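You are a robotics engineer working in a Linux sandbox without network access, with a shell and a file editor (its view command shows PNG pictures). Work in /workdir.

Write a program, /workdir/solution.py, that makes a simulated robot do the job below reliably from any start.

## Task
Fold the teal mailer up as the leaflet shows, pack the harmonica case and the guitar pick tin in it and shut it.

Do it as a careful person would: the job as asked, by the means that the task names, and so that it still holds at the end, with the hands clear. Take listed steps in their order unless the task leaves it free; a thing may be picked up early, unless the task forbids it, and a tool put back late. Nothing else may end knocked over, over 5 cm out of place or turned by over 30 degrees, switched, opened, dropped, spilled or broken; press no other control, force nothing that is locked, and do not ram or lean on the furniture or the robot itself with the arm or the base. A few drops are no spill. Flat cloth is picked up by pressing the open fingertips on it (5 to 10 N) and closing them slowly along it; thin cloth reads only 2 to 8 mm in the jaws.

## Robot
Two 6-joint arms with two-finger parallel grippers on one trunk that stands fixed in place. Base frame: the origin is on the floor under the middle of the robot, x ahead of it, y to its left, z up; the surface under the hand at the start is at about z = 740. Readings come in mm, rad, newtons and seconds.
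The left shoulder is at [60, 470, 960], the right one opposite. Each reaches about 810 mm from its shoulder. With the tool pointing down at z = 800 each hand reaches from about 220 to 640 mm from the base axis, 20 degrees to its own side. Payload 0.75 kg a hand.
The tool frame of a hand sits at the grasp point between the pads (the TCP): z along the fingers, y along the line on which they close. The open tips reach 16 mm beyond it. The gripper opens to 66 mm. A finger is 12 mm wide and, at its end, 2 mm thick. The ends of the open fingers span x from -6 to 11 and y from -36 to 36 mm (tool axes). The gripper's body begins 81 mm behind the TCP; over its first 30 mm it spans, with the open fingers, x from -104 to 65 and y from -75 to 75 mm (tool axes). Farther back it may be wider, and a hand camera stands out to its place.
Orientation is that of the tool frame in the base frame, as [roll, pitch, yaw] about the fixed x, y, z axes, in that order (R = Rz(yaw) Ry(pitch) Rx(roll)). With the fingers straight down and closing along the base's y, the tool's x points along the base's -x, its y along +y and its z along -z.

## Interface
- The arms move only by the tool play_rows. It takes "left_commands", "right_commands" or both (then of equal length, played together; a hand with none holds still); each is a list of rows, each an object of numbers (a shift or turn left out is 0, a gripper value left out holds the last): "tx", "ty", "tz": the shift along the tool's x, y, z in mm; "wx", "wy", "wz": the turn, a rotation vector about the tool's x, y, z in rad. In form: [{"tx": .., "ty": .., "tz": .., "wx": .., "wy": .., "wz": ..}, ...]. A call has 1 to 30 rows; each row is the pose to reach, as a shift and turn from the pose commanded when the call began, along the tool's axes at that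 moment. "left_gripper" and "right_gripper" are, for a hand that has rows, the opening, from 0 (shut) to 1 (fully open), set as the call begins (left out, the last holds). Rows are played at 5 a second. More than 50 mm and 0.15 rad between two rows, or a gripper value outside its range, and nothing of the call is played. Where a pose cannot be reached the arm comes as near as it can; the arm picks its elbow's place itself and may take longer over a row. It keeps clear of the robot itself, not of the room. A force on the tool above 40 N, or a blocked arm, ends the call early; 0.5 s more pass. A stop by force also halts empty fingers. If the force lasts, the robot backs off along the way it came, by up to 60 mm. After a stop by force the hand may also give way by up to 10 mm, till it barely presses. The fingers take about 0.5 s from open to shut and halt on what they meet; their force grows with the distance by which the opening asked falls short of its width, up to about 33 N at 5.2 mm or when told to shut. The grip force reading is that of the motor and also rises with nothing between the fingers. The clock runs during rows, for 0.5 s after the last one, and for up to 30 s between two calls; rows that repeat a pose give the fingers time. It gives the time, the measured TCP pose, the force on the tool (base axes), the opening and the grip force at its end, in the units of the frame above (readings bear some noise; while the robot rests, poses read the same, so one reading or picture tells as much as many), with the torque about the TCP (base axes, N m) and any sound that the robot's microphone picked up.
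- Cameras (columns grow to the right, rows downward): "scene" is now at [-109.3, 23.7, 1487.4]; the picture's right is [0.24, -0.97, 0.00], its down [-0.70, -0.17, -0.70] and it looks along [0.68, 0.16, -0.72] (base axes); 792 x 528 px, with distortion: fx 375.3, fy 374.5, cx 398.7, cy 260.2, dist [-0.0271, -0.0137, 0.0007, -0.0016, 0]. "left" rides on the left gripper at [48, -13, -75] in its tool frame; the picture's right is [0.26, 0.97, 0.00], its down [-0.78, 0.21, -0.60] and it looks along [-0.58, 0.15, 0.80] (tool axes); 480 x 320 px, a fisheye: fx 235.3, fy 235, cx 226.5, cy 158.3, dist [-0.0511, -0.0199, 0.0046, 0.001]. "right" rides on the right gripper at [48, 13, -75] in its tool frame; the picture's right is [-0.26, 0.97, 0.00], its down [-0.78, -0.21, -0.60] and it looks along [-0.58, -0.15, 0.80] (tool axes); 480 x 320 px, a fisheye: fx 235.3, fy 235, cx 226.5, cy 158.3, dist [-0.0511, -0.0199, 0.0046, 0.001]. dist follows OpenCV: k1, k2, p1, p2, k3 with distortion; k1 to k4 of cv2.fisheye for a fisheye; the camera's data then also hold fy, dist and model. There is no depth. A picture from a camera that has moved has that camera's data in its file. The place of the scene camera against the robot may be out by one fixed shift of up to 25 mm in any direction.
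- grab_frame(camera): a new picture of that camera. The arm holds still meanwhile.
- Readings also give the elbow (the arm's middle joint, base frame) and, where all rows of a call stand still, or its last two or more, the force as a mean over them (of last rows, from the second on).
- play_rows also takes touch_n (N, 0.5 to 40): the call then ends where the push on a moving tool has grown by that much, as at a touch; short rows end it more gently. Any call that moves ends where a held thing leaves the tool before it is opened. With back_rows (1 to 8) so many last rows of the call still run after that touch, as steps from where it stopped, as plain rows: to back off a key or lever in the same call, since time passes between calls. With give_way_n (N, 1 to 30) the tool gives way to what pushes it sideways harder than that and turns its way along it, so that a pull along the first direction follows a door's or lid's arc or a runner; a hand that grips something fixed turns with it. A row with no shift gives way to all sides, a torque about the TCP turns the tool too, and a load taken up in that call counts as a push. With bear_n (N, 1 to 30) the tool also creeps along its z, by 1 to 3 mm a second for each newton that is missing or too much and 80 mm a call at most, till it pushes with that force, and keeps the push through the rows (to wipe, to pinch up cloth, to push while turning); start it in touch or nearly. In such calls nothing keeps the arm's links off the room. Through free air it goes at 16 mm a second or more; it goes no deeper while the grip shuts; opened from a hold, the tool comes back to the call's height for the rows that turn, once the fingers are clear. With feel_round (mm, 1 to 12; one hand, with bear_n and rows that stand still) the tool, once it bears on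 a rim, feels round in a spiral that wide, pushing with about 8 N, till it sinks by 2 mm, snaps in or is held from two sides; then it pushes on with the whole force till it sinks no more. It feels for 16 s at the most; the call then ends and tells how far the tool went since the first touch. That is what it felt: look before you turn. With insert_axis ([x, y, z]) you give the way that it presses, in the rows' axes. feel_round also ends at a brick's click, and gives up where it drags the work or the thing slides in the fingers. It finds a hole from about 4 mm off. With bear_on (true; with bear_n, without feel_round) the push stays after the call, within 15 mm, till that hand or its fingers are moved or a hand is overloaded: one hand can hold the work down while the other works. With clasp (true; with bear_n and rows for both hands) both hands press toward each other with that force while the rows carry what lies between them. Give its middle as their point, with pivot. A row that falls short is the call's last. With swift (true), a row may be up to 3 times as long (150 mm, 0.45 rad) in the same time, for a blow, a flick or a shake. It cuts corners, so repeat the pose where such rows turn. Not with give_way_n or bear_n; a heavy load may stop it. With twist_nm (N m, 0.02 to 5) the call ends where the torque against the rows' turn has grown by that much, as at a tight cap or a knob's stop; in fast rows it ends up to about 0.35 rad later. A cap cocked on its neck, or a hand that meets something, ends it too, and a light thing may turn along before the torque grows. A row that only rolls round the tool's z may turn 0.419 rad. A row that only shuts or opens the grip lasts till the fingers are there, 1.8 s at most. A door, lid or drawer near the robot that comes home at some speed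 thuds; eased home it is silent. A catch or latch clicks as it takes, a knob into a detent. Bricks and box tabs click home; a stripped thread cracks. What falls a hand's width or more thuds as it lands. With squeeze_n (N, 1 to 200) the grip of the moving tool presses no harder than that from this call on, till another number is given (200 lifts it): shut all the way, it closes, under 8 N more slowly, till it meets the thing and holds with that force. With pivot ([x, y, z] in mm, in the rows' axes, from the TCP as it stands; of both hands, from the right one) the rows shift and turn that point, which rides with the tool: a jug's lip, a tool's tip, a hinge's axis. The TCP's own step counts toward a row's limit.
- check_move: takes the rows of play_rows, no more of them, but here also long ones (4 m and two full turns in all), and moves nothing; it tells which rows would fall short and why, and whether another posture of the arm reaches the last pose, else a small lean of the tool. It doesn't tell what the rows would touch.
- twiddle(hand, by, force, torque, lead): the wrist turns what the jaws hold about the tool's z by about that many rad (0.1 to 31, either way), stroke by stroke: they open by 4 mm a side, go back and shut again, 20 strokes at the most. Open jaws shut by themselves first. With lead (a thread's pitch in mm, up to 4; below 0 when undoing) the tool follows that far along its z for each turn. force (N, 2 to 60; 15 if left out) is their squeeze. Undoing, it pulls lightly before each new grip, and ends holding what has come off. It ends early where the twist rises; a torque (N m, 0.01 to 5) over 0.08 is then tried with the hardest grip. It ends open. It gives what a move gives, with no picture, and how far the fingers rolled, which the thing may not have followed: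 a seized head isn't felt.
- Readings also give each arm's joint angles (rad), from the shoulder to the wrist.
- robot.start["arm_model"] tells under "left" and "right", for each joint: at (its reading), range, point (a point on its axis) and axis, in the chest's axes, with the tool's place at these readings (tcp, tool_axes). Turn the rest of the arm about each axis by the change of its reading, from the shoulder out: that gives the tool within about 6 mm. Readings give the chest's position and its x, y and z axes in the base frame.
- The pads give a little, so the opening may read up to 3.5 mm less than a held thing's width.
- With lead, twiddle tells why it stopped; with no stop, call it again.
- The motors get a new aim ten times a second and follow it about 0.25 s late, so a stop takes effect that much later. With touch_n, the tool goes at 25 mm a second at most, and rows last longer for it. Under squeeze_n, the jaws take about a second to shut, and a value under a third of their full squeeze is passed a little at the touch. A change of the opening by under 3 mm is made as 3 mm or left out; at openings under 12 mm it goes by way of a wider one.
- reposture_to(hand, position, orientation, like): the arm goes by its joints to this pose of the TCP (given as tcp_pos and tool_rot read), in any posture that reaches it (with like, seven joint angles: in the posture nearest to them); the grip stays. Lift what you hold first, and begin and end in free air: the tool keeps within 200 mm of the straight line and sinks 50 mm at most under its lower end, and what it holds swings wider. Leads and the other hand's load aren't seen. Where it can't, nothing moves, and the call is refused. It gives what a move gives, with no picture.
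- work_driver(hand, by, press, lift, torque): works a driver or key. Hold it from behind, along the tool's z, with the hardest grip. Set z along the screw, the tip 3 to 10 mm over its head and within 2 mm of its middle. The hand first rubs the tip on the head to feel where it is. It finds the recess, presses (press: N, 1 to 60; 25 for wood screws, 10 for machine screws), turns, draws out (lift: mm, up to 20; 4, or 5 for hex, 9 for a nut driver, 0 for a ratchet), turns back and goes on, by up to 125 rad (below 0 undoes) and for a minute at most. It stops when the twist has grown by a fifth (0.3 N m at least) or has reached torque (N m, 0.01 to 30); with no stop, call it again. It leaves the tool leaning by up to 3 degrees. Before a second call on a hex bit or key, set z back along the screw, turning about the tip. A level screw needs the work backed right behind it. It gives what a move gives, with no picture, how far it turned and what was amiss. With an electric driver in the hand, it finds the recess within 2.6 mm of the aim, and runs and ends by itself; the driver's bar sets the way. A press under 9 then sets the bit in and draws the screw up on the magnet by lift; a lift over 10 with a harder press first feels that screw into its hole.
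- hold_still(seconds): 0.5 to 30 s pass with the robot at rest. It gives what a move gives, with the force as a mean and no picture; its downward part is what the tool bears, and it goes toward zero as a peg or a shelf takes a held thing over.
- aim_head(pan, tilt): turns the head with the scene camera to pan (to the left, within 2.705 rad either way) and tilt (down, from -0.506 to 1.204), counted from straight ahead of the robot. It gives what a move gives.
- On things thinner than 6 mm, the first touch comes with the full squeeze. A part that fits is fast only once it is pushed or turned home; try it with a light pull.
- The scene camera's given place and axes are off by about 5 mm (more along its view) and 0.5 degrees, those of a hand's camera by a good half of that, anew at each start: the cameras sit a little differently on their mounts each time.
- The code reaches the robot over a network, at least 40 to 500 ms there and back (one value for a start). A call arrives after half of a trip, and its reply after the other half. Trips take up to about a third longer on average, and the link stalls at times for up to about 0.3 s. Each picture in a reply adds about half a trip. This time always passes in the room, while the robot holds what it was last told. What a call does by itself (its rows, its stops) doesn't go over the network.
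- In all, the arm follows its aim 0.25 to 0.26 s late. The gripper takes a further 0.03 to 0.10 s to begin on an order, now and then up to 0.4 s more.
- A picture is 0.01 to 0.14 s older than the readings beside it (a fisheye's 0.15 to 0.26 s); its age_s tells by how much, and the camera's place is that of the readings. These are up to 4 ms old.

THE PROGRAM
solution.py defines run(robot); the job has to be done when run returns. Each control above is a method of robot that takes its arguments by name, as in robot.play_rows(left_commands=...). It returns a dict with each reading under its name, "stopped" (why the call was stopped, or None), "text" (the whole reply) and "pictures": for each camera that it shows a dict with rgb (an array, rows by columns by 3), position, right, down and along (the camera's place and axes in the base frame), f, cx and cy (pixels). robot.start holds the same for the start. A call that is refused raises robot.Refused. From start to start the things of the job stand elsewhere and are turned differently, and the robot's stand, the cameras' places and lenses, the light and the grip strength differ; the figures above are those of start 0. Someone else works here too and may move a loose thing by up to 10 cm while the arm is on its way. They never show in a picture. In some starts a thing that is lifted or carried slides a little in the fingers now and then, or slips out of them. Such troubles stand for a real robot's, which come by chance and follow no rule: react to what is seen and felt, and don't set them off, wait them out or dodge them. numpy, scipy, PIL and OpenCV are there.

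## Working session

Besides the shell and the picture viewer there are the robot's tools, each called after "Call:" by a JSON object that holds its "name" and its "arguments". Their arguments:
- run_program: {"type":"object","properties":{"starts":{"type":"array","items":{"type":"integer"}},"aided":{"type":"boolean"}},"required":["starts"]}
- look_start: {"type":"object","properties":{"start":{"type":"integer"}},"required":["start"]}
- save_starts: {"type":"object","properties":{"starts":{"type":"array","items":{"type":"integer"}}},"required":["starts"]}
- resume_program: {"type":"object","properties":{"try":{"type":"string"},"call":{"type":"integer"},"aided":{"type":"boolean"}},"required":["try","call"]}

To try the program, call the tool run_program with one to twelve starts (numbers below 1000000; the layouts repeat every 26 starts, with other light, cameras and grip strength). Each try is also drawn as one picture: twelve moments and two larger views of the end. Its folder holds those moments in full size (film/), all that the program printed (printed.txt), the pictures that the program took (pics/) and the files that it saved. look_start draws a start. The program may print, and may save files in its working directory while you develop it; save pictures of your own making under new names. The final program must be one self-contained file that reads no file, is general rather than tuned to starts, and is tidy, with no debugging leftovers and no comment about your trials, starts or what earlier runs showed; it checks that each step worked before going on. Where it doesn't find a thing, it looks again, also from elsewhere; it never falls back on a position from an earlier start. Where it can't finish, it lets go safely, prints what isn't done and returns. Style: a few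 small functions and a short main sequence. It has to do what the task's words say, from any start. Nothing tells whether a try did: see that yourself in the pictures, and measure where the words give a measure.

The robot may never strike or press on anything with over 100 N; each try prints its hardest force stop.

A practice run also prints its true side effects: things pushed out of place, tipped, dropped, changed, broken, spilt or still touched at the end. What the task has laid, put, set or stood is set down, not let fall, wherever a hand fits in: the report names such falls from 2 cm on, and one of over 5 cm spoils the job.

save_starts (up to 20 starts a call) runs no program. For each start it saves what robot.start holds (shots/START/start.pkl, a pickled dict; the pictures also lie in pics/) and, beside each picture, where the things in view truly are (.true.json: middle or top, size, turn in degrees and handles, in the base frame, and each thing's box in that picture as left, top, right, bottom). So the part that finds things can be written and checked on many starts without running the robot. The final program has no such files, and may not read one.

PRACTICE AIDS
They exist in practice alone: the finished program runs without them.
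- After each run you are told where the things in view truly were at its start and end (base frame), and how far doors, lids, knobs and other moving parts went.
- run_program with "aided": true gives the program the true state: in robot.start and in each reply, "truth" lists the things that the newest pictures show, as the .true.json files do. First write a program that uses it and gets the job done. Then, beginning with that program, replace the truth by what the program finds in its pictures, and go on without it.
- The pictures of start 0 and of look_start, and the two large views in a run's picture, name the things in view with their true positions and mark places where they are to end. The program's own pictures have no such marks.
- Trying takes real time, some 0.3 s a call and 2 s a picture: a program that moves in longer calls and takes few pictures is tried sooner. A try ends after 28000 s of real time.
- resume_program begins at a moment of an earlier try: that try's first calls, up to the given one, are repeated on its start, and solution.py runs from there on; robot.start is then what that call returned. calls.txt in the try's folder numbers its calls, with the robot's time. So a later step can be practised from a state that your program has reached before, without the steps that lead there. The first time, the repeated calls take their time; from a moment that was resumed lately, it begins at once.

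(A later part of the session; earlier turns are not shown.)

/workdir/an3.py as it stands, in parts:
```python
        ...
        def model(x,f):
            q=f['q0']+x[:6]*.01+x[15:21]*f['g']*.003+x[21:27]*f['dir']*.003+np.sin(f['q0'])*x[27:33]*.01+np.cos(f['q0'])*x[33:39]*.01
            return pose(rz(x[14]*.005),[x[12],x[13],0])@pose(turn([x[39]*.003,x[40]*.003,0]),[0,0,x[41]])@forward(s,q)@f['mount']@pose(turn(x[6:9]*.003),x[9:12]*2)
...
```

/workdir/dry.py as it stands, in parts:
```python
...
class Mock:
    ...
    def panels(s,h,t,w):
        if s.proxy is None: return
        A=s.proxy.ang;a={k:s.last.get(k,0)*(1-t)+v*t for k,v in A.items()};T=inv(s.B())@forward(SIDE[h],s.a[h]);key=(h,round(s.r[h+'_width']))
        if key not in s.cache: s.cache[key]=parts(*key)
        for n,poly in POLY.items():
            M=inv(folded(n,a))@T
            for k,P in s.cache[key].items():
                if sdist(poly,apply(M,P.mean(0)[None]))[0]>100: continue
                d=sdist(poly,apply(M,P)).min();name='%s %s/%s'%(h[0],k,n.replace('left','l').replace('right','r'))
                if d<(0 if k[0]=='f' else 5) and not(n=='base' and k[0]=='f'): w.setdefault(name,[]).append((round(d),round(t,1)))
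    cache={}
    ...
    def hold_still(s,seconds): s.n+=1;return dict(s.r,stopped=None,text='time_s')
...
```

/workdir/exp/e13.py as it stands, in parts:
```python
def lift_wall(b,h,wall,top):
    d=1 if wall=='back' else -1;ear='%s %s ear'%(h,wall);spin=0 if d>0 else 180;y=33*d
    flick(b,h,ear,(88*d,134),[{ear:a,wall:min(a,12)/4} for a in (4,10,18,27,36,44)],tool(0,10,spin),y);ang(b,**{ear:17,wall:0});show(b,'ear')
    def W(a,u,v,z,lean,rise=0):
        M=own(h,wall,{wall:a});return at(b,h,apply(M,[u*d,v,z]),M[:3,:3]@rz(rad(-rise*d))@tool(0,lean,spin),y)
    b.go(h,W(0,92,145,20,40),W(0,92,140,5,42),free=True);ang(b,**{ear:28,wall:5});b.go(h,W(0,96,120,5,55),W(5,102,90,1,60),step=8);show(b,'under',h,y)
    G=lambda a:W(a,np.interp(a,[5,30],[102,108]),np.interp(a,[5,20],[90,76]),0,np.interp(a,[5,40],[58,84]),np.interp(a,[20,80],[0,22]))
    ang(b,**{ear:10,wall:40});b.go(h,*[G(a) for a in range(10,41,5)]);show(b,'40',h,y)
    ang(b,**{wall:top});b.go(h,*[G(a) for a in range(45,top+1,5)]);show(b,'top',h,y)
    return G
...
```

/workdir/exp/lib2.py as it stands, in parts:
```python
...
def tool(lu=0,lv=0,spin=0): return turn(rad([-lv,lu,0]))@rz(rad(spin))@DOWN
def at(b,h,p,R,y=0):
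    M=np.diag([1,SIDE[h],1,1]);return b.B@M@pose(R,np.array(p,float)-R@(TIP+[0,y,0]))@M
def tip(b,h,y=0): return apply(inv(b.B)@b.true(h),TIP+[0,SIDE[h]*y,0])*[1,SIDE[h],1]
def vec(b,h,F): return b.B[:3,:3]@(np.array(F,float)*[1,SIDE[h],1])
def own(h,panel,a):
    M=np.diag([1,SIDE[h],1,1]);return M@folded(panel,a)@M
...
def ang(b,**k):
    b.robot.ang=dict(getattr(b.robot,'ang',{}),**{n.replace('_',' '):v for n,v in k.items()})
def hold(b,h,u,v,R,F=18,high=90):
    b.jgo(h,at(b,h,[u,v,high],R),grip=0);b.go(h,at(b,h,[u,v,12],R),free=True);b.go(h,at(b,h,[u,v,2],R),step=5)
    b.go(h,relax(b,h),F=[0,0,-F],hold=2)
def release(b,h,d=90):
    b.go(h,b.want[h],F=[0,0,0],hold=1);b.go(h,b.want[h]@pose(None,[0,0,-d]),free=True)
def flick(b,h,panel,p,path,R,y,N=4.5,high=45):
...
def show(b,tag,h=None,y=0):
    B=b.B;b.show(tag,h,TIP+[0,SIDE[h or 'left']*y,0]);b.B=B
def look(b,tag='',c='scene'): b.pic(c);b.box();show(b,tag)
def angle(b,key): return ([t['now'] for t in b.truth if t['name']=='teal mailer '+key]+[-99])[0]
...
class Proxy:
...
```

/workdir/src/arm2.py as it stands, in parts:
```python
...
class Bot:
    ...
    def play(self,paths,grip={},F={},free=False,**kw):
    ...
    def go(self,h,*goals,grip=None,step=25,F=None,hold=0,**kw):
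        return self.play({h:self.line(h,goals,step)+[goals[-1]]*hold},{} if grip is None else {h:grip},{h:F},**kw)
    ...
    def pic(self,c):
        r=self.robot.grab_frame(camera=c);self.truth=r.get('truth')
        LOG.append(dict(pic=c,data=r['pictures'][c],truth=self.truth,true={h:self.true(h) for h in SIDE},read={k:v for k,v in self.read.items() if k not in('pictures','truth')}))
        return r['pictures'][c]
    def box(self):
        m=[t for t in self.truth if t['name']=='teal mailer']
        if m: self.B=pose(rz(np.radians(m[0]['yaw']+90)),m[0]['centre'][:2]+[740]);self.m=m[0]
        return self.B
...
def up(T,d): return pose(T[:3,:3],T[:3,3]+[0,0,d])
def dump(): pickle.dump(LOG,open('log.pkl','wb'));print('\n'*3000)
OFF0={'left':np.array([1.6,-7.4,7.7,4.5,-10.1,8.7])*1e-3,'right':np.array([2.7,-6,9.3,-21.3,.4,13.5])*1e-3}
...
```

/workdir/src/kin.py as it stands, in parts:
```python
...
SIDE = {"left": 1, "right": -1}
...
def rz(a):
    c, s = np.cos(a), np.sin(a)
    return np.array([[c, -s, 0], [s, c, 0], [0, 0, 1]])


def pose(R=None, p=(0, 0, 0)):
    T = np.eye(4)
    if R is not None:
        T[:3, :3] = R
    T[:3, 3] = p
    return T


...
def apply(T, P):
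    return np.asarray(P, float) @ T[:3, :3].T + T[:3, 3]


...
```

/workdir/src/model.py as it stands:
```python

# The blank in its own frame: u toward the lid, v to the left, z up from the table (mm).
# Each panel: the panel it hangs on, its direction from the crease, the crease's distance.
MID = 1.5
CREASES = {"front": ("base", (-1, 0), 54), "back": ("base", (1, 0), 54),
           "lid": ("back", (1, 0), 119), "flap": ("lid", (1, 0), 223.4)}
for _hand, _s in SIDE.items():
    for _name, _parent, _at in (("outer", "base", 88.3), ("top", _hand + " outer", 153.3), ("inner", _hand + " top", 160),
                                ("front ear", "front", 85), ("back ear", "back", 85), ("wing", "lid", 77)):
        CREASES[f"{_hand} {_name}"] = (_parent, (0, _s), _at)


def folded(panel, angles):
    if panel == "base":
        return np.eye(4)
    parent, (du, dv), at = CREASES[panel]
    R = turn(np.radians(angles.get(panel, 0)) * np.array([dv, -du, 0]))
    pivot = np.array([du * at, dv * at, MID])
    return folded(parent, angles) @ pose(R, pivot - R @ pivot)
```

```bash
cd /workdir && ./last 1
```

```text
/workdir/runs/024_start0
held  | 360 19 741 y1 t0 
N 4.5 lean 3 down 1 rows 3 [138.7   0.7] 7.9 [134.7   0.7] [-3.7, 8.9, 4.0] [-0.1  0.4 -3.1] ang 16.2 [360.0, 19.0] -89.0
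N 4.5 lean 12 down 1 rows 3 [139.7   1.1] 11.3 [134.2   1.2] [-4.2, 10.2, 6.3] [-0.2  0.3 -3.1] ang 18.6 [360.0, 19.0] -89.0
N 4.5 lean 3 down 1 rows 7 [138.1   0.7] 7.2 [134.4   0.6] [-4.5, 9.9, 3.9] [-2.  -0.7 -2.4] ang 21.0 [360.0, 19.0] -89.0
N 4.5 lean 12 down 1 rows 7 [138.2   1. ] 11.5 [133.4   1.2] [-3.8, 7.9, 4.0] [-0.9 -1.6 -1.1] ang 24.9 [360.0, 19.0] -89.0
N 4.5 lean 3 down 5 rows 3 [137.8   0.8] 10.8 [136.3   0.6] [-2.0, 6.6, 8.5] [-1.4 -4.  -1.8] ang 25.1 [360.0, 19.0] -89.0
N 4.5 lean 12 down 5 rows 3 [138.8   1. ] 10.6 [136.6   1. ] [-4.6, 8.8, 11.6] [-3.1 -5.6 -1.5] ang 26.2 [360.0, 19.0] -89.0
N 4.5 lean 3 down 5 rows 7 [137.    0.7] 7.5 [134.5   0.6] [-4.5, 7.8, 8.4] [-3.2 -2.7 -1.9] ang 26.2 [360.0, 19.0] -89.0
N 4.5 lean 12 down 5 rows 7 [136.9   1. ] 5.8 [134.9   1.3] [-2.7, 6.5, 7.8] [-4.4 -4.8 -2.2] ang 27.8 [360.0, 19.0] -89.0
N 7 lean 3 down 1 rows 3 [137.3   0.6] 5.9 [133.3   0.7] [-3.1, 10.3, 1.4] [-1.3 -4.5  0.5] ang 32.9 [360.0, 19.0] -89.0
N 7 lean 12 down 1 rows 3 [138.5   1. ] 9.6 [122.7   1.6] [-2.8, 4.7, 1.6] [-12.1 -16.   -0.9] ang 58.1 [360.0, 19.0] -89.0
N 7 lean 3 down 1 rows 7 [137.9   0.5] 11.3 [117.5   2.2] [-3.8, 6.2, 3.5] [ -9.  -19.8   3.3] ang 74.4 [360.0, 19.0] -89.0
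N 7 lean 12 down 1 rows 7 [138.7   1.1] 9.4 [114.7   3.6] [-4.0, 3.9, 1.1] [-13.5 -17.5  -0.1] ang 69.8 [360.0, 19.0] -89.0
N 7 lean 3 down 5 rows 3 [138.9   0.6] 9.3 [131.    0.5] [1.5, 6.3, 8.1] [-16.1 -20.6  -1.1] ang 58.0 [360.0, 19.0] -89.0
N 7 lean 12 down 5 rows 3 [137.3   1. ] 9.4 [130.1   1. ] [-2.5, 7.8, 8.6] [-14.  -19.4   1.8] ang 54.4 [360.0, 19.0] -89.0
N 7 lean 3 down 5 rows 7 [137.5   0.8] 5.6 [124.1   0.8] [-1.5, 7.1, 4.8] [-13.3 -18.5   1.4] ang 65.0 [360.0, 19.0] -89.0
N 7 lean 12 down 5 rows 7 [138.4   1.1] 10.3 [124.    0.8] [-1.4, 6.1, 4.7] [-12.5 -18.    0.6] ang 59.1 [360.0, 19.0] -89.0
N 9 lean 3 down 1 rows 3 [137.7   0.7] 6.6 [110.2   4.3] [-3.1, 4.3, 1.2] [-17.3 -20.3  -2.2] ang 86.2 [360.0, 19.0] -89.0
N 9 lean 12 down 1 rows 3 [136.4   1.2] 9.9 [105.5   4. ] [-4.2, 3.3, 1.2] [-15.2 -16.1  -1.9] ang 87.3 [360.0, 19.0] -89.0
N 9 lean 3 down 1 rows 7 [136.1   0.6] 12.8 [108.8   2.5] [-2.3, 3.7, 0.2] [-14.9 -19.9  -1.4] ang 89.4 [360.0, 19.0] -89.0
N 9 lean 12 down 1 rows 7 [135.1   1.3] 7.7 [105.5   5.2] [-3.2, 4.1, 0.4] [-14.3 -18.6  -0.4] ang 95.1 [360.0, 19.0] -89.0
N 9 lean 3 down 5 rows 3 [139.5   0.8] 7.4 [119.8   0.8] [0.4, 6.4, 7.7] [-20.  -25.8  -0.2] ang 78.0 [360.0, 19.0] -89.0
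N 9 lean 12 down 5 rows 3 [137.3   0.9] 8.2 [107.    1.2] [-4.6, 3.2, 0.8] [-15.2 -16.6  -4.3] ang 81.3 [360.0, 19.0] -89.0
N 9 lean 3 down 5 rows 7 [137.1   0.7] 4.9 [112.1   0.5] [-3.8, 3.3, 1.3] [-16.2 -22.2  -0.4] ang 85.8 [360.0, 19.0] -89.0
N 9 lean 12 down 5 rows 7 [137.2   1. ] 10.9 [107.8   0.9] [-3.7, 2.3, 0.9] [-17.4 -20.2  -0.3] ang 86.6 [360.0, 19.0] -89.0
```

```bash
cd /workdir && cat > exp/e15.py <<'E'
def run(robot):
  try:
    b=Bot(Proxy(robot),OFF0);h='left';b.box();ear='left back ear'
    hold(b,'right',10,25,tool(-22,25,-30));look(b,'held')
    flick(b,h,ear,(88,134),[{ear:a} for a in (.5,1.5,4,8,14,22,30,38)],tool(0,8,0),33,N=6.5);b.pic(h);show(b,'rest')
    if angle(b,ear)<5: return
    def P(a,off=0,r=36):
        M=own(h,ear,{ear:a});return at(b,h,apply(M,[85,85+r,-off]),tool(0,np.interp(a,[15,45,100,150],[50,55,45,0]),0),33 if a<=0 else 0)
    A=lambda a:at(b,h,apply(own(h,ear,{ear:a}),[85,121,0]),tool(0,np.interp(a,[0,45,90,150],[50,50,50,20]),0),33)
    b.go(h,at(b,h,[85,145,20],tool(0,45,0),33),at(b,h,[85,140,4],tool(0,50,0),33),A(6),step=8)
    lo=6
    for top in (50,70,90,105,120,135,150):
        b.go(h,*[A(a) for a in np.arange(lo,top+1,4)],A(top),hold=1);pk=angle(b,ear);f=b.read[h+'_contact_force']
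        if top==90: r=b.robot.hold_still(seconds=10)
        lo=max(6,top*.35-5);b.go(h,*[A(a) for a in np.arange(top,lo,-6)],A(lo));r0=angle(b,ear)
        b.truth=b.robot.hold_still(seconds=5)['truth'];print(top,'peak',pk,f,'rest',r0,'after 5 s',angle(b,ear))
    b.pic('scene')
  finally: dump()
E
./dr exp/e15.py | grep -v "'hit'" | tail -5
```

```text
   [call 6] {'r table': -7.22} r[ 1.   0.7  1.7 -0.5  0.2  0.9]
   [call 12] {'hands': 14.95} l[0.8 0.7 1.3 0.1 1.  0.7]
ok 14 calls 47 rows
```

Call:
{"name": "run_program", "arguments": {"starts": [0], "aided": true}}

```text
start 0: the program ran to its end; ended at 137 s after 38 calls; force stops 0; side effects: parcel is still touched; picture: runs/025_start0/film.png
truly, at the start (base frame, mm): teal mailer middle [358.0, 16.0, 741.0], turned -89.0 degrees; harmonica case middle [367.0, 301.0, 751.0], turned -97.0 degrees; teal mailer inside top [362.0, 16.0, 743.0], turned -89.0 degrees; guitar pick tin middle [395.0, -320.0, 749.0], turned -50.0 degrees; teal mailer right inner wall middle [362.0, -176.0, 741.0], turned to 0.0 degrees (shut 90.0, open 0.0); teal mailer right wall top middle [361.0, -141.0, 741.0], turned to 0.0 degrees (shut 90.0, open 0.0); teal mailer left wall top middle [355.0, 173.0, 741.0], turned to 0.0 degrees (shut 90.0, open 0.0); teal mailer left outer wall middle [356.0, 137.0, 741.0], turned to -0.0 degrees (shut 90.0, open 0.0); teal mailer left front ear middle [271.0, 123.0, 741.0], turned to -0.0 degrees (shut 90.0, open 0.0); teal mailer left inner wall middle [354.0, 208.0, 741.0], turned to 0.0 degrees (shut 90.0, open 0.0); teal mailer right outer wall middle [361.0, -105.0, 741.0], turned to -0.0 degrees (shut 90.0, open 0.0); teal mailer right back ear middle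 [445.0, -91.0, 741.0], turned to 0.0 degrees (shut 90.0, open 0.0); teal mailer left back ear middle [441.0, 127.0, 741.0], turned to 0.0 degrees (shut 90.0, open 0.0); teal mailer right front ear middle [275.0, -94.0, 741.0], turned to -0.0 degrees (shut 90.0, open 0.0); teal mailer front wall middle [272.0, 14.0, 741.0], turned to 0.0 degrees (shut 90.0, open 0.0); teal mailer back wall middle [445.0, 18.0, 741.0], turned to -0.0 degrees (shut 90.0, open 0.0)
truly, at the end (base frame, mm): teal mailer middle [360.0, 19.0, 741.0], turned -89.0 degrees; harmonica case middle [367.0, 301.0, 751.0], turned -97.0 degrees; teal mailer inside top [364.0, 19.0, 743.0], turned -89.0 degrees; guitar pick tin middle [395.0, -320.0, 749.0], turned -50.0 degrees; teal mailer left back ear middle [444.0, 108.0, 765.0], turned to 81.8 degrees (shut 90.0, open 0.0); teal mailer back wall middle [447.0, 20.0, 741.0], turned to 0.0 degrees (shut 90.0, open 0.0); teal mailer front wall middle [274.0, 18.0, 741.0], turned to 0.0 degrees (shut 90.0, open 0.0); teal mailer right outer wall middle [362.0, -102.0, 742.0], turned to 0.0 degrees (shut 90.0, open 0.0); teal mailer left lid wing middle [530.0, 122.0, 742.0], turned to 0.0 degrees (shut 90.0, open 0.0); teal mailer left outer wall middle [358.0, 140.0, 741.0], turned to 0.0 degrees (shut 90.0, open 0.0); teal mailer right back ear middle [447.0, -89.0, 742.0], turned to 0.0 degrees (shut 90.0, open 0.0); teal mailer left wall top middle [358.0, 176.0, 741.0], turned to -0.0 degrees (shut 90.0, open 0.0); teal mailer right front ear middle [277.0, -91.0, 742.0], turned to 0.0 degrees (shut 90.0, open 0.0); teal mailer right wall top middle [362.0, -138.0, 742.0], turned to -0.0 degrees (shut 90.0, open 0.0); teal mailer left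 inner wall middle [357.0, 211.0, 741.0], turned to 0.0 degrees (shut 90.0, open 0.0); teal mailer lid middle [532.0, 21.0, 741.0], turned to -0.0 degrees (shut 90.0, open 0.0)
truly, parts that move: teal mailer right inner wall turns from 90 (shut) to 0 (open) degrees: 0 at the start, 0 to 0 on the way, -0 at the end; teal mailer right wall top turns from 90 (shut) to 0 (open) degrees: 0 at the start, 0 to 0 on the way, -0 at the end; teal mailer left wall top turns from 90 (shut) to 0 (open) degrees: 0 at the start, 0 to 0 on the way, -0 at the end; teal mailer left outer wall turns from 90 (shut) to 0 (open) degrees: -0 at the start, -0 to -0 on the way, 0 at the end; teal mailer left front ear turns from 90 (shut) to 0 (open) degrees: -0 at the start, -0 to -0 on the way, 0 at the end; teal mailer left inner wall turns from 90 (shut) to 0 (open) degrees: 0 at the start, 0 to 0 on the way, 0 at the end; teal mailer right outer wall turns from 90 (shut) to 0 (open) degrees: -0 at the start, -0 to -0 on the way, 0 at the end; teal mailer right back ear turns from 90 (shut) to 0 (open) degrees: 0 at the start, 0 to 0 on the way, 0 at the end
```

```bash
cd /workdir && ./last 2
```

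```text
/workdir/runs/025_start0
held  | 360 19 741 y1 t0 
flick e [-2.   0.1  1. ] tip [ 86.  125.5  28.9] err [-0.   0.8 -2.6] F [ 1.6  5.4 -0.6] w 65.9 | 360 19 741 y1 t0 lbe 34
rest  | 360 19 741 y1 t0 lbe 12
50 peak 39.9 [0.0, 1.1, -4.2] rest 18.0 after 5 s 18.0
70 peak 60.3 [0.4, 0.4, -3.8] rest 29.1 after 5 s 29.0
90 peak 81.1 [-3.3, 3.2, 1.7] rest 46.7 after 5 s 46.7
105 peak 99.6 [-2.7, 3.4, 1.3] rest 52.4 after 5 s 52.4
120 peak 115.3 [-3.4, 2.9, 2.0] rest 61.0 after 5 s 61.0
135 peak 132.8 [-3.3, 4.0, 1.6] rest 70.6 after 5 s 70.6
150 peak 151.5 [-2.2, 3.5, 1.8] rest 81.8 after 5 s 81.8
```

```bash
cd /workdir
cat > exp/e16.py <<'E'
def run(robot):
  try:
    b=Bot(Proxy(robot),OFF0);h='left';b.box();ear='left back ear'
    hold(b,'right',10,35,tool(-22,25,-30));look(b,'held')
    flick(b,h,ear,(88,134),[{ear:a} for a in (.5,1.5,4,8,14,22,30,38)],tool(0,8,0),33,N=6.5);b.pic(h);show(b,'rest')
    if angle(b,ear)<5: return
    A=lambda a:at(b,h,apply(own(h,ear,{ear:a}),[85,121,0]),tool(0,np.interp(a,[0,45,90,150],[50,50,50,20]),0),33)
    b.go(h,at(b,h,[85,145,20],tool(0,45,0),33),at(b,h,[85,140,4],tool(0,50,0),33),A(6),step=8)
    lo=6
    for top,dw in ((100,0),(100,0),(100,3),(100,8),(100,15),(100,30),(100,30)):
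        b.go(h,*[A(a) for a in np.arange(lo,top+1,10)],A(top));pk=angle(b,ear)
        if dw: b.robot.hold_still(seconds=dw)
        lo=35;b.go(h,*[A(a) for a in np.arange(top,lo,-10)],A(lo));print(top,dw,'peak',pk,'rest',angle(b,ear))
    b.truth=b.robot.hold_still(seconds=30)['truth'];print('30 s later',angle(b,ear))
    C=lambda a:at(b,h,apply(own(h,ear,{ear:a}),[85,121,3]),tool(0,0,0),-33)
    b.go(h,up(b.want[h],70));b.go(h,up(C(110),40));b.go(h,C(110),C(100),C(90))
    for lo in (60,45,30,15,3):
        b.go(h,*[C(a) for a in np.arange(90,lo,-10)],C(lo));pk=angle(b,ear)
        b.go(h,*[C(a) for a in np.arange(lo,91,10)]);print('back to',pk,'rest',angle(b,ear))
    b.pic('scene')
  finally: dump()
E
./dr exp/e16.py | grep -v "'hit'" | tail -5
```

```text
   [call 6] {'r table': -6.49} r[ 1.   0.7  1.8 -0.5  0.2  0.9]
   [call 12] {'hands': 23.81} l[0.8 0.7 1.3 0.1 1.  0.7]
ok 14 calls 47 rows
```

Call:
{"name": "run_program", "arguments": {"starts": [0], "aided": true}}

```text
start 0: the program ran to its end; ended at 207 s after 49 calls; force stops 0; side effects: parcel is still touched; picture: runs/026_start0/film.png
truly, at the start (base frame, mm): teal mailer middle [358.0, 16.0, 741.0], turned -89.0 degrees; harmonica case middle [367.0, 301.0, 751.0], turned -97.0 degrees; teal mailer inside top [362.0, 16.0, 743.0], turned -89.0 degrees; guitar pick tin middle [395.0, -320.0, 749.0], turned -50.0 degrees; teal mailer right inner wall middle [362.0, -176.0, 741.0], turned to 0.0 degrees (shut 90.0, open 0.0); teal mailer right wall top middle [361.0, -141.0, 741.0], turned to 0.0 degrees (shut 90.0, open 0.0); teal mailer left wall top middle [355.0, 173.0, 741.0], turned to 0.0 degrees (shut 90.0, open 0.0); teal mailer left outer wall middle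 [356.0, 137.0, 741.0], turned to -0.0 degrees (shut 90.0, open 0.0); teal mailer left front ear middle [271.0, 123.0, 741.0], turned to -0.0 degrees (shut 90.0, open 0.0); teal mailer left inner wall middle [354.0, 208.0, 741.0], turned to 0.0 degrees (shut 90.0, open 0.0); teal mailer right outer wall middle [361.0, -105.0, 741.0], turned to -0.0 degrees (shut 90.0, open 0.0); teal mailer right back ear middle [445.0, -91.0, 741.0], turned to 0.0 degrees (shut 90.0, open 0.0); teal mailer left back ear middle [441.0, 127.0, 741.0], turned to 0.0 degrees (shut 90.0, open 0.0); teal mailer right front ear middle [275.0, -94.0, 741.0], turned to -0.0 degrees (shut 90.0, open 0.0); teal mailer front wall middle [272.0, 14.0, 741.0], turned to 0.0 degrees (shut 90.0, open 0.0); teal mailer back wall middle [445.0, 18.0, 741.0], turned to -0.0 degrees (shut 90.0, open 0.0)
truly, at the end (base frame, mm): teal mailer middle [360.0, 20.0, 741.0], turned -89.0 degrees; harmonica case middle [367.0, 301.0, 751.0], turned -97.0 degrees; teal mailer inside top [364.0, 20.0, 743.0], turned -89.0 degrees; guitar pick tin middle [395.0, -320.0, 749.0], turned -50.0 degrees; teal mailer left back ear middle [444.0, 129.0, 750.0], turned to 19.6 degrees (shut 90.0, open 0.0); teal mailer right outer wall middle [362.0, -101.0, 741.0], turned to 0.0 degrees (shut 90.0, open 0.0); teal mailer back wall middle [447.0, 21.0, 741.0], turned to 0.0 degrees (shut 90.0, open 0.0); teal mailer left lid wing middle [530.0, 124.0, 742.0], turned to 0.0 degrees (shut 90.0, open 0.0); teal mailer left outer wall middle [358.0, 141.0, 741.0], turned to -0.0 degrees (shut 90.0, open 0.0); teal mailer front wall middle [274.0, 18.0, 742.0], turned to 0.0 degrees (shut 90.0, open 0.0); teal mailer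 left wall top middle [358.0, 177.0, 741.0], turned to -0.0 degrees (shut 90.0, open 0.0); teal mailer right back ear middle [447.0, -88.0, 742.0], turned to 0.0 degrees (shut 90.0, open 0.0); teal mailer right front ear middle [277.0, -90.0, 742.0], turned to 0.0 degrees (shut 90.0, open 0.0); teal mailer right wall top middle [363.0, -137.0, 741.0], turned to -0.0 degrees (shut 90.0, open 0.0); teal mailer left inner wall middle [357.0, 212.0, 741.0], turned to -0.0 degrees (shut 90.0, open 0.0); teal mailer right inner wall middle [363.0, -172.0, 741.0], turned to 0.0 degrees (shut 90.0, open 0.0)
truly, parts that move: teal mailer right inner wall turns from 90 (shut) to 0 (open) degrees: 0 at the start, 0 to 0 on the way, 0 at the end; teal mailer right wall top turns from 90 (shut) to 0 (open) degrees: 0 at the start, 0 to 0 on the way, -0 at the end; teal mailer left wall top turns from 90 (shut) to 0 (open) degrees: 0 at the start, 0 to 0 on the way, -0 at the end; teal mailer left outer wall turns from 90 (shut) to 0 (open) degrees: -0 at the start, -0 to -0 on the way, -0 at the end; teal mailer left front ear turns from 90 (shut) to 0 (open) degrees: -0 at the start, -0 to -0 on the way, 0 at the end; teal mailer left inner wall turns from 90 (shut) to 0 (open) degrees: 0 at the start, 0 to 0 on the way, -0 at the end; teal mailer right outer wall turns from 90 (shut) to 0 (open) degrees: -0 at the start, -0 to -0 on the way, 0 at the end; teal mailer right back ear turns from 90 (shut) to 0 (open) degrees: 0 at the start, 0 to 0 on the way, 0 at the end
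```

```bash
cd /workdir && ./last 2
```

```text
/workdir/runs/026_start0
held  | 360 20 741 y1 t0 
flick e [-1.5  0.1  0.8] tip [ 86.  125.4  29.2] err [-0.4  0.8 -2.1] F [ 1.3  5.  -0.1] w 65.9 | 360 20 741 y1 t0 lbe 34
rest  | 360 20 741 y1 t0 lbe 12
100 0 peak 93.1 rest 47.0
100 0 peak 95.8 rest 50.0
100 3 peak 95.1 rest 53.3
100 8 peak 94.7 rest 53.7
100 15 peak 96.7 rest 55.4
100 30 peak 94.9 rest 55.4
100 30 peak 95.6 rest 55.5
30 s later 55.5
back to 55.5 rest 55.3
back to 43.5 rest 43.7
back to 26.8 rest 43.0
back to 12.6 rest 31.1
back to 1.1 rest 19.6
```

```bash
cd /workdir
python3 - <<'E'
s=open('/workdir/exp/e13.py').read()
a=s.index('def run')
s=s[:a].replace("(4,10,18,27,36,44)],tool(0,10,spin),y)","(.5,1.5,4,8,14,22,30,38,45)],tool(0,8,spin),y,N=6.5)").replace("wall:min(a,12)/4","wall:a/12")
s+='''def run(robot):
  try:
    b=Bot(Proxy(robot),OFF0);h='left';b.box()
    hold(b,'right',-30,20,tool(-32,20,-30));look(b,'held')
    G=lift_wall(b,h,'back',85);look(b)
    if angle(b,'back wall')<50 and type(robot).__name__!='Mock': return
    def P(bk,l,v=64,u=172):
        M=own(h,'lid',{'back':bk,'lid':l});return at(b,h,apply(M,[u,v,1.5]),M[:3,:3]@rz(rad(-20))@tool(0,90,0))
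    ang(b,back=50);b.go(h,G(70),G(55),P(50,0,90,140),P(50,0));show(b,'straddle',h);b.pic(h)
    b.go(h,*[P(50,0)]*5,grip=0,squeeze_n=30);show(b,'pinch',h)
    for a in ((70,0),(90,-10),(110,-30),(130,-50),(150,-70),(165,-85)):
        ang(b,back=a[0],lid=a[1]);b.go(h,P(a[0]-10,min(0,a[1]+10)),P(*a),step=6);look(b,str(a));show(b,'',h)
    b.robot.hold_still(seconds=5)
    ang(b,back=95,lid=-45);b.go(h,*[P(a,np.interp(a,[95,165],[-45,-85])) for a in range(155,94,-10)],step=6);b.go(h,*[b.want[h]]*4,grip=1);look(b,'open')
    b.go(h,b.want[h]@pose(None,[0,0,-80]));look(b,'end')
  finally: dump()
'''
open('/workdir/exp/e13.py','w').write(s)
E
./dr exp/e13.py | grep -v "f./l wing\|f+/l back ear"
```

```text
   [call 6] {'hit' r f-/front -1 @0.7-1.0; r f+/front -1 @0.7-1.0
   [call 6] {'r table': -5.76} r[ 1.2  0.7  1.8 -1.3  0.4  1.8]
   [call 8] {'hit' r f-/front -1 @0.1-1.0; r f+/front -1 @0.1-1.0
   [call 9] {'hit' r f-/front -1 @0.5-1.0; r f+/front -1 @0.5-1.0
   [call 10] {'hit' r f-/front -1 @0.3-1.0; r f+/front -1 @0.3-1.0
   [call 11] {'hit' r f-/front -1 @0.3-1.0; r f+/front -1 @0.3-1.0
   [call 12] {'hit' r f-/front -1 @0.1-1.0; r f+/front -1 @0.1-1.0
   [call 13] {'hit' r f-/front -1 @1.0-1.0; r f+/front -1 @1.0-1.0
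   [call 14] {'hit' r f-/front -1 @0.1-1.0; r f+/front -1 @0.1-1.0
   [call 15] {'hit' r f-/front -1 @0.1-1.0; r f+/front -1 @0.1-1.0
   [call 15] {'l table': 3.84} l[ 0.5  0.8  1.7  1.7  0.9 -1. ]
   [call 16] {'l table': 3.29} l[ 0.4  0.9  1.7  1.9  1.3 -1.8]
   [call 36] {'hit' r f-/front -1 @0.2-1.0; r f+/front -1 @0.2-1.0
   [call 38] {'hit' r f-/front -1 @0.2-1.0; r f+/front -1 @0.2-1.0
ok 39 calls 161 rows
```

Call:
{"name": "run_program", "arguments": {"starts": [0], "aided": true}}

```text
start 0: the program ran to its end; ended at 66 s after 39 calls; force stops 0; side effects: parcel is still touched; picture: runs/027_start0/film.png
truly, at the start (base frame, mm): teal mailer middle [358.0, 16.0, 741.0], turned -89.0 degrees; harmonica case middle [367.0, 301.0, 751.0], turned -97.0 degrees; teal mailer inside top [362.0, 16.0, 743.0], turned -89.0 degrees; guitar pick tin middle [395.0, -320.0, 749.0], turned -50.0 degrees; teal mailer right inner wall middle [362.0, -176.0, 741.0], turned to 0.0 degrees (shut 90.0, open 0.0); teal mailer right wall top middle [361.0, -141.0, 741.0], turned to 0.0 degrees (shut 90.0, open 0.0); teal mailer left wall top middle [355.0, 173.0, 741.0], turned to 0.0 degrees (shut 90.0, open 0.0); teal mailer left outer wall middle [356.0, 137.0, 741.0], turned to -0.0 degrees (shut 90.0, open 0.0); teal mailer left front ear middle [271.0, 123.0, 741.0], turned to -0.0 degrees (shut 90.0, open 0.0); teal mailer left inner wall middle [354.0, 208.0, 741.0], turned to 0.0 degrees (shut 90.0, open 0.0); teal mailer right outer wall middle [361.0, -105.0, 741.0], turned to -0.0 degrees (shut 90.0, open 0.0); teal mailer right back ear middle [445.0, -91.0, 741.0], turned to 0.0 degrees (shut 90.0, open 0.0); teal mailer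 left back ear middle [441.0, 127.0, 741.0], turned to 0.0 degrees (shut 90.0, open 0.0); teal mailer right front ear middle [275.0, -94.0, 741.0], turned to -0.0 degrees (shut 90.0, open 0.0); teal mailer front wall middle [272.0, 14.0, 741.0], turned to 0.0 degrees (shut 90.0, open 0.0); teal mailer back wall middle [445.0, 18.0, 741.0], turned to -0.0 degrees (shut 90.0, open 0.0)
truly, at the end (base frame, mm): teal mailer middle [370.0, 10.0, 741.0], turned -98.0 degrees; harmonica case middle [367.0, 301.0, 751.0], turned -97.0 degrees; teal mailer inside top [374.0, 9.0, 743.0], turned -98.0 degrees; guitar pick tin middle [395.0, -320.0, 749.0], turned -50.0 degrees; teal mailer front wall middle [284.0, 22.0, 742.0], turned to 1.2 degrees (shut 90.0, open 0.0); teal mailer right front ear middle [270.0, -85.0, 742.0], turned to 0.0 degrees (shut 90.0, open 0.0); teal mailer left lid wing middle [540.0, 87.0, 798.0], turned to 1.4 degrees (shut 90.0, open 0.0); teal mailer right outer wall middle [352.0, -110.0, 742.0], turned to 0.1 degrees (shut 90.0, open 0.0); teal mailer back wall middle [451.0, -2.0, 757.0], turned to 28.4 degrees (shut 90.0, open 0.0); teal mailer left back ear middle [464.0, 106.0, 760.0], turned to 8.8 degrees (shut 90.0, open 0.0); teal mailer left front ear middle [301.0, 130.0, 742.0], turned to 0.0 degrees (shut 90.0, open 0.0); teal mailer right wall top middle [347.0, -145.0, 742.0], turned to -0.0 degrees (shut 90.0, open 0.0); teal mailer left outer wall middle [387.0, 130.0, 742.0], turned to 0.1 degrees (shut 90.0, open 0.0); teal mailer right back ear middle [434.0, -110.0, 756.0], turned to 0.0 degrees (shut 90.0, open 0.0); teal mailer left wall top middle [392.0, 165.0, 742.0], turned to -0.0 degrees (shut 90.0, open 0.0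); teal mailer left inner wall middle [397.0, 200.0, 742.0], turned to -0.0 degrees (shut 90.0, open 0.0)
truly, parts that move: teal mailer right inner wall turns from 90 (shut) to 0 (open) degrees: 0 at the start, 0 to 0 on the way, -0 at the end; teal mailer right wall top turns from 90 (shut) to 0 (open) degrees: 0 at the start, 0 to 0 on the way, -0 at the end; teal mailer left wall top turns from 90 (shut) to 0 (open) degrees: 0 at the start, 0 to 0 on the way, -0 at the end; teal mailer left outer wall turns from 90 (shut) to 0 (open) degrees: -0 at the start, -0 to 0.7 on the way, 0.1 at the end; teal mailer left front ear turns from 90 (shut) to 0 (open) degrees: -0 at the start, -0 to -0 on the way, 0 at the end; teal mailer left inner wall turns from 90 (shut) to 0 (open) degrees: 0 at the start, 0 to 0 on the way, -0 at the end; teal mailer right outer wall turns from 90 (shut) to 0 (open) degrees: -0 at the start, -0 to 0.8 on the way, 0.1 at the end; teal mailer right back ear turns from 90 (shut) to 0 (open) degrees: 0 at the start, 0 to 0 on the way, 0 at the end
```

```bash
cd /workdir && ./last 9
```

```text
/workdir/runs/027_start0
held  | 359 20 741 y1 t0 
flick e [-1.6 -0.2  0.9] tip [ 71.2 108.9  34.8] err [-12.  -12.6  -3.4] F [-0.8 -0.6 -2.2] w 65.9 | 360 19 741 y1 t0 lbe 6
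ear  | 360 19 741 y1 t0 lbe 6
under tip [102.3  94.    3.5] err [ 1.4  3.  -1.7] F [-1.7  2.3  0.1] w 65.9 | 360 19 741 y1 t0 bw 1 lbe 22
40 tip [100.3  87.9  29.8] err [ 6.3  9.3 -5.3] F [ 0.1  1.  -1.3] w 65.9 | 360 19 745 y0 t4 bw 22 fw 4 lbe 12 row 1
top tip [70.8 89.6 52.1] err [13.  11.6 -3.1] F [ 6.3  1.3 -5. ] w 65.9 | 360 19 743 y0 t2 bw 69 fw 2 lbe 16 row 1
  | 360 19 743 y0 t2 bw 70 fw 2 lbe 16 row 1
straddle tip [105.8  89.1  88.6] err [-2.7  0.2 -3.3] F [-3.9  0.7  2.1] w 65.9 | 370 10 741 y-8 t0 bw 28 fw 1 lbe 9 llw 1
pinch tip [106.1  89.1  86.8] err [-2.5  0.1 -5.1] F [-3.3  0.   1.8] w 0.0 | 370 10 741 y-8 t0 bw 28 fw 1 lbe 9 llw 1
(70, 0)  | 370 10 741 y-8 t0 bw 28 fw 1 lbe 9 llw 1
 tip [ 73.2  83.  111.9] err [-0.2 -1.1 -0.5] F [ 4.4 -0.7 -3.1] w 0.0 | 370 10 741 y-8 t0 bw 28 fw 1 lbe 9 llw 1
(90, -10)  | 370 10 741 y-8 t0 bw 28 fw 1 lbe 9 llw 1
 tip [ 63.   63.7 117.9] err [-0.2 -0.3 -0.8] F [ 5.4 -1.5 -3.3] w 0.0 | 370 10 741 y-8 t0 bw 28 fw 1 lbe 9 llw 1
(110, -30)  | 370 10 741 y-8 t0 bw 28 fw 1 lbe 9 llw 1
 tip [ 39.6  62.7 113.3] err [-1.4 -1.3 -1.5] F [ 4.1 -1.1 -3.5] w 0.0 | 370 10 741 y-8 t0 bw 28 fw 1 lbe 9 llw 1
(130, -50)  | 370 10 741 y-8 t0 bw 28 fw 1 lbe 9 llw 1
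 tip [ 21.7  62.4 103.5] err [ 0.3 -1.6  0. ] F [ 4.3 -0.8 -3.9] w 0.0 | 370 10 741 y-8 t0 bw 28 fw 1 lbe 9 llw 1
(150, -70)  | 370 10 741 y-8 t0 bw 28 fw 1 lbe 9 llw 1
 tip [ 7.  63.9 84.8] err [ 0.1 -0.1 -1.4] F [-0.6 -0.4  0.9] w 0.0 | 370 10 741 y-8 t0 bw 28 fw 1 lbe 9 llw 1
(165, -85)  | 370 10 741 y-8 t0 bw 28 fw 1 lbe 9 llw 1
 tip [ 0.5 64.3 69. ] err [ 0.1  0.3 -1.5] F [ 0.6 -0.6  0.5] w 0.0 | 370 10 741 y-8 t0 bw 28 fw 1 lbe 9 llw 1
open  | 370 10 741 y-8 t0 bw 28 fw 1 lbe 9 llw 1
end  | 370 10 741 y-8 t0 bw 28 fw 1 lbe 9 llw 1
```

```bash
cd /workdir
cat > exp/steps.py <<'E'
KAPPA=.042;LEN={'front':170,'back':170,'lid':154,'flap':144,'outer':111,'top':104,'inner':102,'ear':58,'wing':95}
lerp=np.interp
def stiff(panel): return KAPPA*LEN[panel.split()[-1]]
def moment(panel,a,rest): return stiff(panel)*max(0,a-max(rest,.52*a-2))
def A(b): return b.robot.ang
def MOCK(b): return type(b.robot.r).__name__=='Mock'
NAMES={'back':'back wall','front':'front wall','lid':'lid','flap':'tuck flap'}
for _h in SIDE: NAMES.update({_h+' outer':_h+' outer wall',_h+' top':_h+' wall top',_h+' inner':_h+' inner wall',_h+' wing':_h+' lid wing',_h+' front ear':_h+' front ear',_h+' back ear':_h+' back ear'})
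def see(b,tag='',c='scene'):
    look(b,tag,c)
    if not MOCK(b): b.robot.ang=dict(A(b),**{k:angle(b,n) for k,n in NAMES.items() if angle(b,n)!=-99})
def lever(panel,p):
    _,d,x=CREASES[panel];return abs(p[0]*d[0]+p[1]*abs(d[1])-x)
def sweep(b,h,panel,angles,point,orient,y=0,rest=None,tag=None,**kw):
    rest=A(b).get(panel,0) if rest is None else rest;P=[];F=[]
    for a in angles:
        M=own(h,panel,dict(A(b),**{panel:a}));p=point(a);P.append(at(b,h,apply(M,p),orient(a,M[:3,:3]),y));F.append(vec(b,h,M[:3,2]*moment(panel,a,rest)/lever(panel,p)))
    ang(b,**{panel:angles[-1]});b.play({h:P},F={h:F},**kw)
    if tag: show(b,tag,h,y)
def steps(a,c,d=5): return np.linspace(a,c,int(np.ceil(abs(c-a)/d))+1)[1:]
def fold(b,h,panel,start,peak,point,orient,y=0,dwell=4,d=5,back=14,via=()):
    rest=A(b).get(panel,0)
    for a in (*via,peak): sweep(b,h,panel,steps(start,a,d),point,orient,y,rest,'  %s %d'%(panel,a));start=a
    b.robot.hold_still(seconds=dwell);rest=max(rest,.575*peak)
    sweep(b,h,panel,steps(peak,rest-back,d),point,orient,y,rest);ang(b,**{panel:rest})
def back_off(b,h,d,**kw): b.go(h,b.want[h]@pose(None,[0,0,-d]),free=True,F=[0,0,0],**kw)
def get_under(b,h,panel,u,v,path,N):
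    for attempt in range(4):
        flick(b,h,panel,(u,v),path,tool(0,8),33,N=N,high=25 if attempt else 45)
        W=lambda v,z,lean:at(b,h,[u,v,z],tool(0,lean),33);ang(b,**{k:.45*a for k,a in path[-1].items()})
        b.go(h,W(v+8,22,35),W(v+6,8,48),free=True);b.go(h,W(v+6,2,48),step=4);b.go(h,W(v-20,2.5,52),step=6);t=tip(b,h,33);show(b,' probe',h,33)
        if t[1]<v-8 and t[2]<4.2 or MOCK(b): return
        b.go(h,W(v+6,3,48),W(v+8,25,40));b.box()
    raise RuntimeError('no way under '+panel)
def raise_wall(b,h,wall,peak=92):
    d=1 if wall=='back' else -1;ear='%s %s ear'%(h,wall)
    get_under(b,h,ear,88*d,134,[{ear:a} for a in (1,3,7,14,22,30,36)],6)
    point=lambda a:[d*lerp(a,[4,30],[100,108]),lerp(a,[4,20],[90,74]),0]
    orient=lambda a,R:R@rz(rad(-d*lerp(a,[10,45],[0,20 if d>0 else 38])))@tool(0,lerp(a,[4,40],[58,86]))
    ang(b,**{ear:28,wall:4});M=own(h,wall,A(b));b.go(h,at(b,h,apply(M,point(4)),orient(4,M[:3,:3]),33),step=7,F=vec(b,h,[0,-1.5,1]));ang(b,**{ear:8,wall:0})
    fold(b,h,wall,4,peak,point,orient,33,dwell=3,via=(40,),back=20);back_off(b,h,75)
def back_wall(b):
    h='left';hold(b,'right',-25,20,tool(-28,20,-30));see(b,'held');raise_wall(b,h,'back');see(b,'raised');a0=A(b)['back']
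    def P(bk,l,v=64):
        M=own(h,'lid',{'back':bk,'lid':l});return at(b,h,apply(M,[172,v,1.5]),M[:3,:3]@rz(rad(-20))@tool(0,90,0))
    b.go(h,P(a0,0,150),free=True);b.go(h,P(a0,0),free=True,step=15);b.go(h,*[P(a0,0)]*5,grip=0,squeeze_n=30);show(b,'pinch',h)
    def drive(ws,lid,rest):
        F=[vec(b,h,own(h,'back',{'back':a})[:3,2]*(moment('back',a,rest[0])+moment('lid',-lid(a),rest[1]))/65) for a in ws]
        ang(b,back=ws[-1],lid=lid(ws[-1]));b.play({h:[P(a,lid(a)) for a in ws]},F={h:F});see(b,'drive %d'%ws[-1]);show(b,'',h)
    for top in (90,115,140,165): drive(steps(a0,top),lambda a:min(0,85-a),(A(b)['back']*0+40,0));a0=top
    b.robot.hold_still(seconds=5)
    drive(steps(165,93),lambda a:lerp(a,[93,165],[-44,-80]),(93,44));b.go(h,*[b.want[h]]*4,grip=1,F=[0,0,0]);back_off(b,h,90);see(b,'back done')
    release(b,'right')
E
cat > exp/run.py <<'E'
def run(robot):
  try:
    b=Bot(Proxy(robot),OFF0);b.box()
    back_wall(b)
  finally: dump()
E
sed -i "s/not(n=='base' and k\[0\]=='f')/not(k[0]=='f' and (n=='base' or s.a[h] is not None and forward(SIDE[h],s.a[h])[2,3]<755))/" dry.py
export LIB=exp/steps.py; ./dr exp/run.py
```

```text
   [call 6] {'r table': -4.78} r[ 1.1  0.7  1.7 -1.   0.3  1.6]
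   [call 16] {'hit' l f+/l back ear -1 @1.0-1.0
   [call 17] {'hit' l f+/l back ear -1 @0.2-1.0
   [call 17] {'l table': 5.13} l[ 0.5  0.8  1.7  1.6  0.8 -0.9]
   [call 18] {'hit' l f+/l back ear -1 @0.1-1.0; l f+/back -1 @0.4-1.0; l f+/l wing -1 @0.6-1.0
   [call 18] {'l table': 5.23} l[ 0.4  0.9  1.6  1.6  1.3 -1.6]
   [call 19] {'hit' l f+/back -1 @0.1-0.6; l f+/lid -1 @0.1-0.5; l f+/l back ear -1 @0.1-1.0; l f+/l wing -1 @0.1-1.0
   [call 21] {'hit' l f+/l back ear -1 @0.1-1.0; l f+/l wing -1 @0.1-1.0; l f+/back -1 @0.2-1.0; l f+/lid -1 @0.2-0.5
   [call 26] {'hit' l f+/lid -1 @0.2-1.0; l f-/lid -1 @0.2-1.0; l f+/l wing -1 @0.2-1.0; l f-/l wing -1 @0.2-1.0
   [call 27] {'hit' l f+/lid -1 @0.1-1.0; l f+/l wing -1 @0.1-1.0
   [call 29] {'hit' l f+/lid -1 @0.2-0.2; l rail/l wing 3 @0.2-1.0; l f+/l wing -1 @0.2-1.0
   [call 31] {'hit' l rail/l wing 2 @0.2-1.0; l f+/l wing -1 @0.2-1.0; r d405/lid -1 @0.8-1.0
   [call 33] {'hit' l rail/l wing 5 @0.2-0.2; l f+/l wing -1 @0.2-1.0; r d405/lid -1 @0.2-1.0; r d405/flap -1 @0.2-1.0; r rail/r wing 5 @1.0-1.0
   [call 36] {'hit' l f+/l wing -1 @0.1-1.0; r d405/lid -1 @0.1-0.2; r d405/flap -1 @0.1-0.1; l f+/lid -1 @0.3-1.0; l f-/lid -1 @0.9-1.0; l f-/l wing -1 @0.9-1.0
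   [call 41] {'r table': -4.78} r[ 1.1  0.7  1.7 -1.   0.3  1.6]
ok 42 calls 167 rows
```

```bash
cd /workdir && sed -i "s/hold(b,'right',-25,20,tool(-28,20,-30))/hold(b,'right',-25,20,tool(-30,18,50))/; s/min(0,85-a)/min(0,78-a)/; s/\[-44,-80\]),(93,44)/[-48,-87]),(93,48)/" exp/steps.py && export LIB=exp/steps.py; ./dr exp/run.py | grep -v "^ *\[call [0-9]*\] {'hit'\( l f[^;]*;\?\)*$"
```

```text
   [call 4] {'r limit5': 0.1} r[ 1.2  0.7  1.7 -1.   0.4  2.9]
   [call 5] {'r limit5': 0.05} r[ 1.2  0.7  1.7 -1.1  0.4  3. ]
   [call 6] {'r limit5': 0.05, 'r table': -6.78} r[ 1.2  0.7  1.7 -1.1  0.4  3. ]
   [call 17] {'l table': 5.13} l[ 0.5  0.8  1.7  1.6  0.8 -0.9]
   [call 18] {'l table': 5.23} l[ 0.4  0.9  1.6  1.6  1.3 -1.6]
   [call 27] {'hit' l f+/lid -1 @0.1-1.0; l f+/l wing -1 @0.1-1.0; l rail/l wing 4 @0.9-1.0
   [call 29] {'hit' l f+/lid 0 @0.2-0.4; l rail/l wing 1 @0.2-1.0; l f+/l wing -1 @0.2-1.0
   [call 31] {'hit' l rail/l wing 1 @0.2-1.0; l f+/l wing -1 @0.2-1.0
   [call 33] {'hit' l rail/l wing 4 @0.2-0.4; l f+/l wing -1 @0.2-1.0
   [call 41] {'r limit5': 0.05, 'r table': -6.78} r[ 1.2  0.7  1.7 -1.1  0.4  3. ]
   [call 42] {'r limit5': 0.08, 'r plate': 9.41} r[ 1.2  0.4  1.9 -0.9  0.5  2.9]
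ok 42 calls 171 rows
```

```bash
cd /workdir && sed -i "s/tool(-30,18,50)/tool(-31,22,25)/; s/def P(bk,l,v=64)/def P(bk,l,v=66)/; s/apply(M,\[172,v,1.5\]),M\[:3,:3\]@rz(rad(-20))/apply(M,[174,v,1.5]),M[:3,:3]@rz(rad(-14))/" exp/steps.py && cat > dr <<'E'
#!/bin/bash
cd /workdir; ./mk src/kin.py src/model.py src/arm2.py exp/lib2.py exp/steps.py "$1"; python3 dry.py $2 2>&1 | cut -c1-220 | grep -E "call.*\{'|Err|ok|line" | if [ -z "$ALL" ]; then grep -v "^ *\[call [0-9]*\] {'hit'\( [lr] f[^;]*;\?\)*$"; else cat; fi
E
./dr exp/run.py
```

```text
   [call 6] {'r table': -9.53} r[ 1.2  0.7  1.8 -1.4  0.3  2.9]
   [call 17] {'l table': 5.13} l[ 0.5  0.8  1.7  1.6  0.8 -0.9]
   [call 18] {'l table': 5.23} l[ 0.4  0.9  1.6  1.6  1.3 -1.6]
   [call 29] {'hit' l f+/l wing -1 @0.2-1.0; l rail/l wing 4 @0.6-1.0
   [call 31] {'hit' l rail/l wing 4 @0.2-0.6; l f+/l wing -1 @0.2-1.0
   [call 33] {'hit' l f+/l wing -1 @0.2-1.0; r d405/r wing 0 @0.2-1.0
   [call 36] {'hit' l f+/l wing -1 @0.1-1.0; r d405/r wing 3 @0.1-0.1; l f+/lid -1 @0.4-1.0; l f-/lid -1 @0.9-1.0; l f-/l wing -1 @0.9-1.0
   [call 41] {'r table': -9.53} r[ 1.2  0.7  1.8 -1.4  0.3  2.9]
ok 42 calls 169 rows
```

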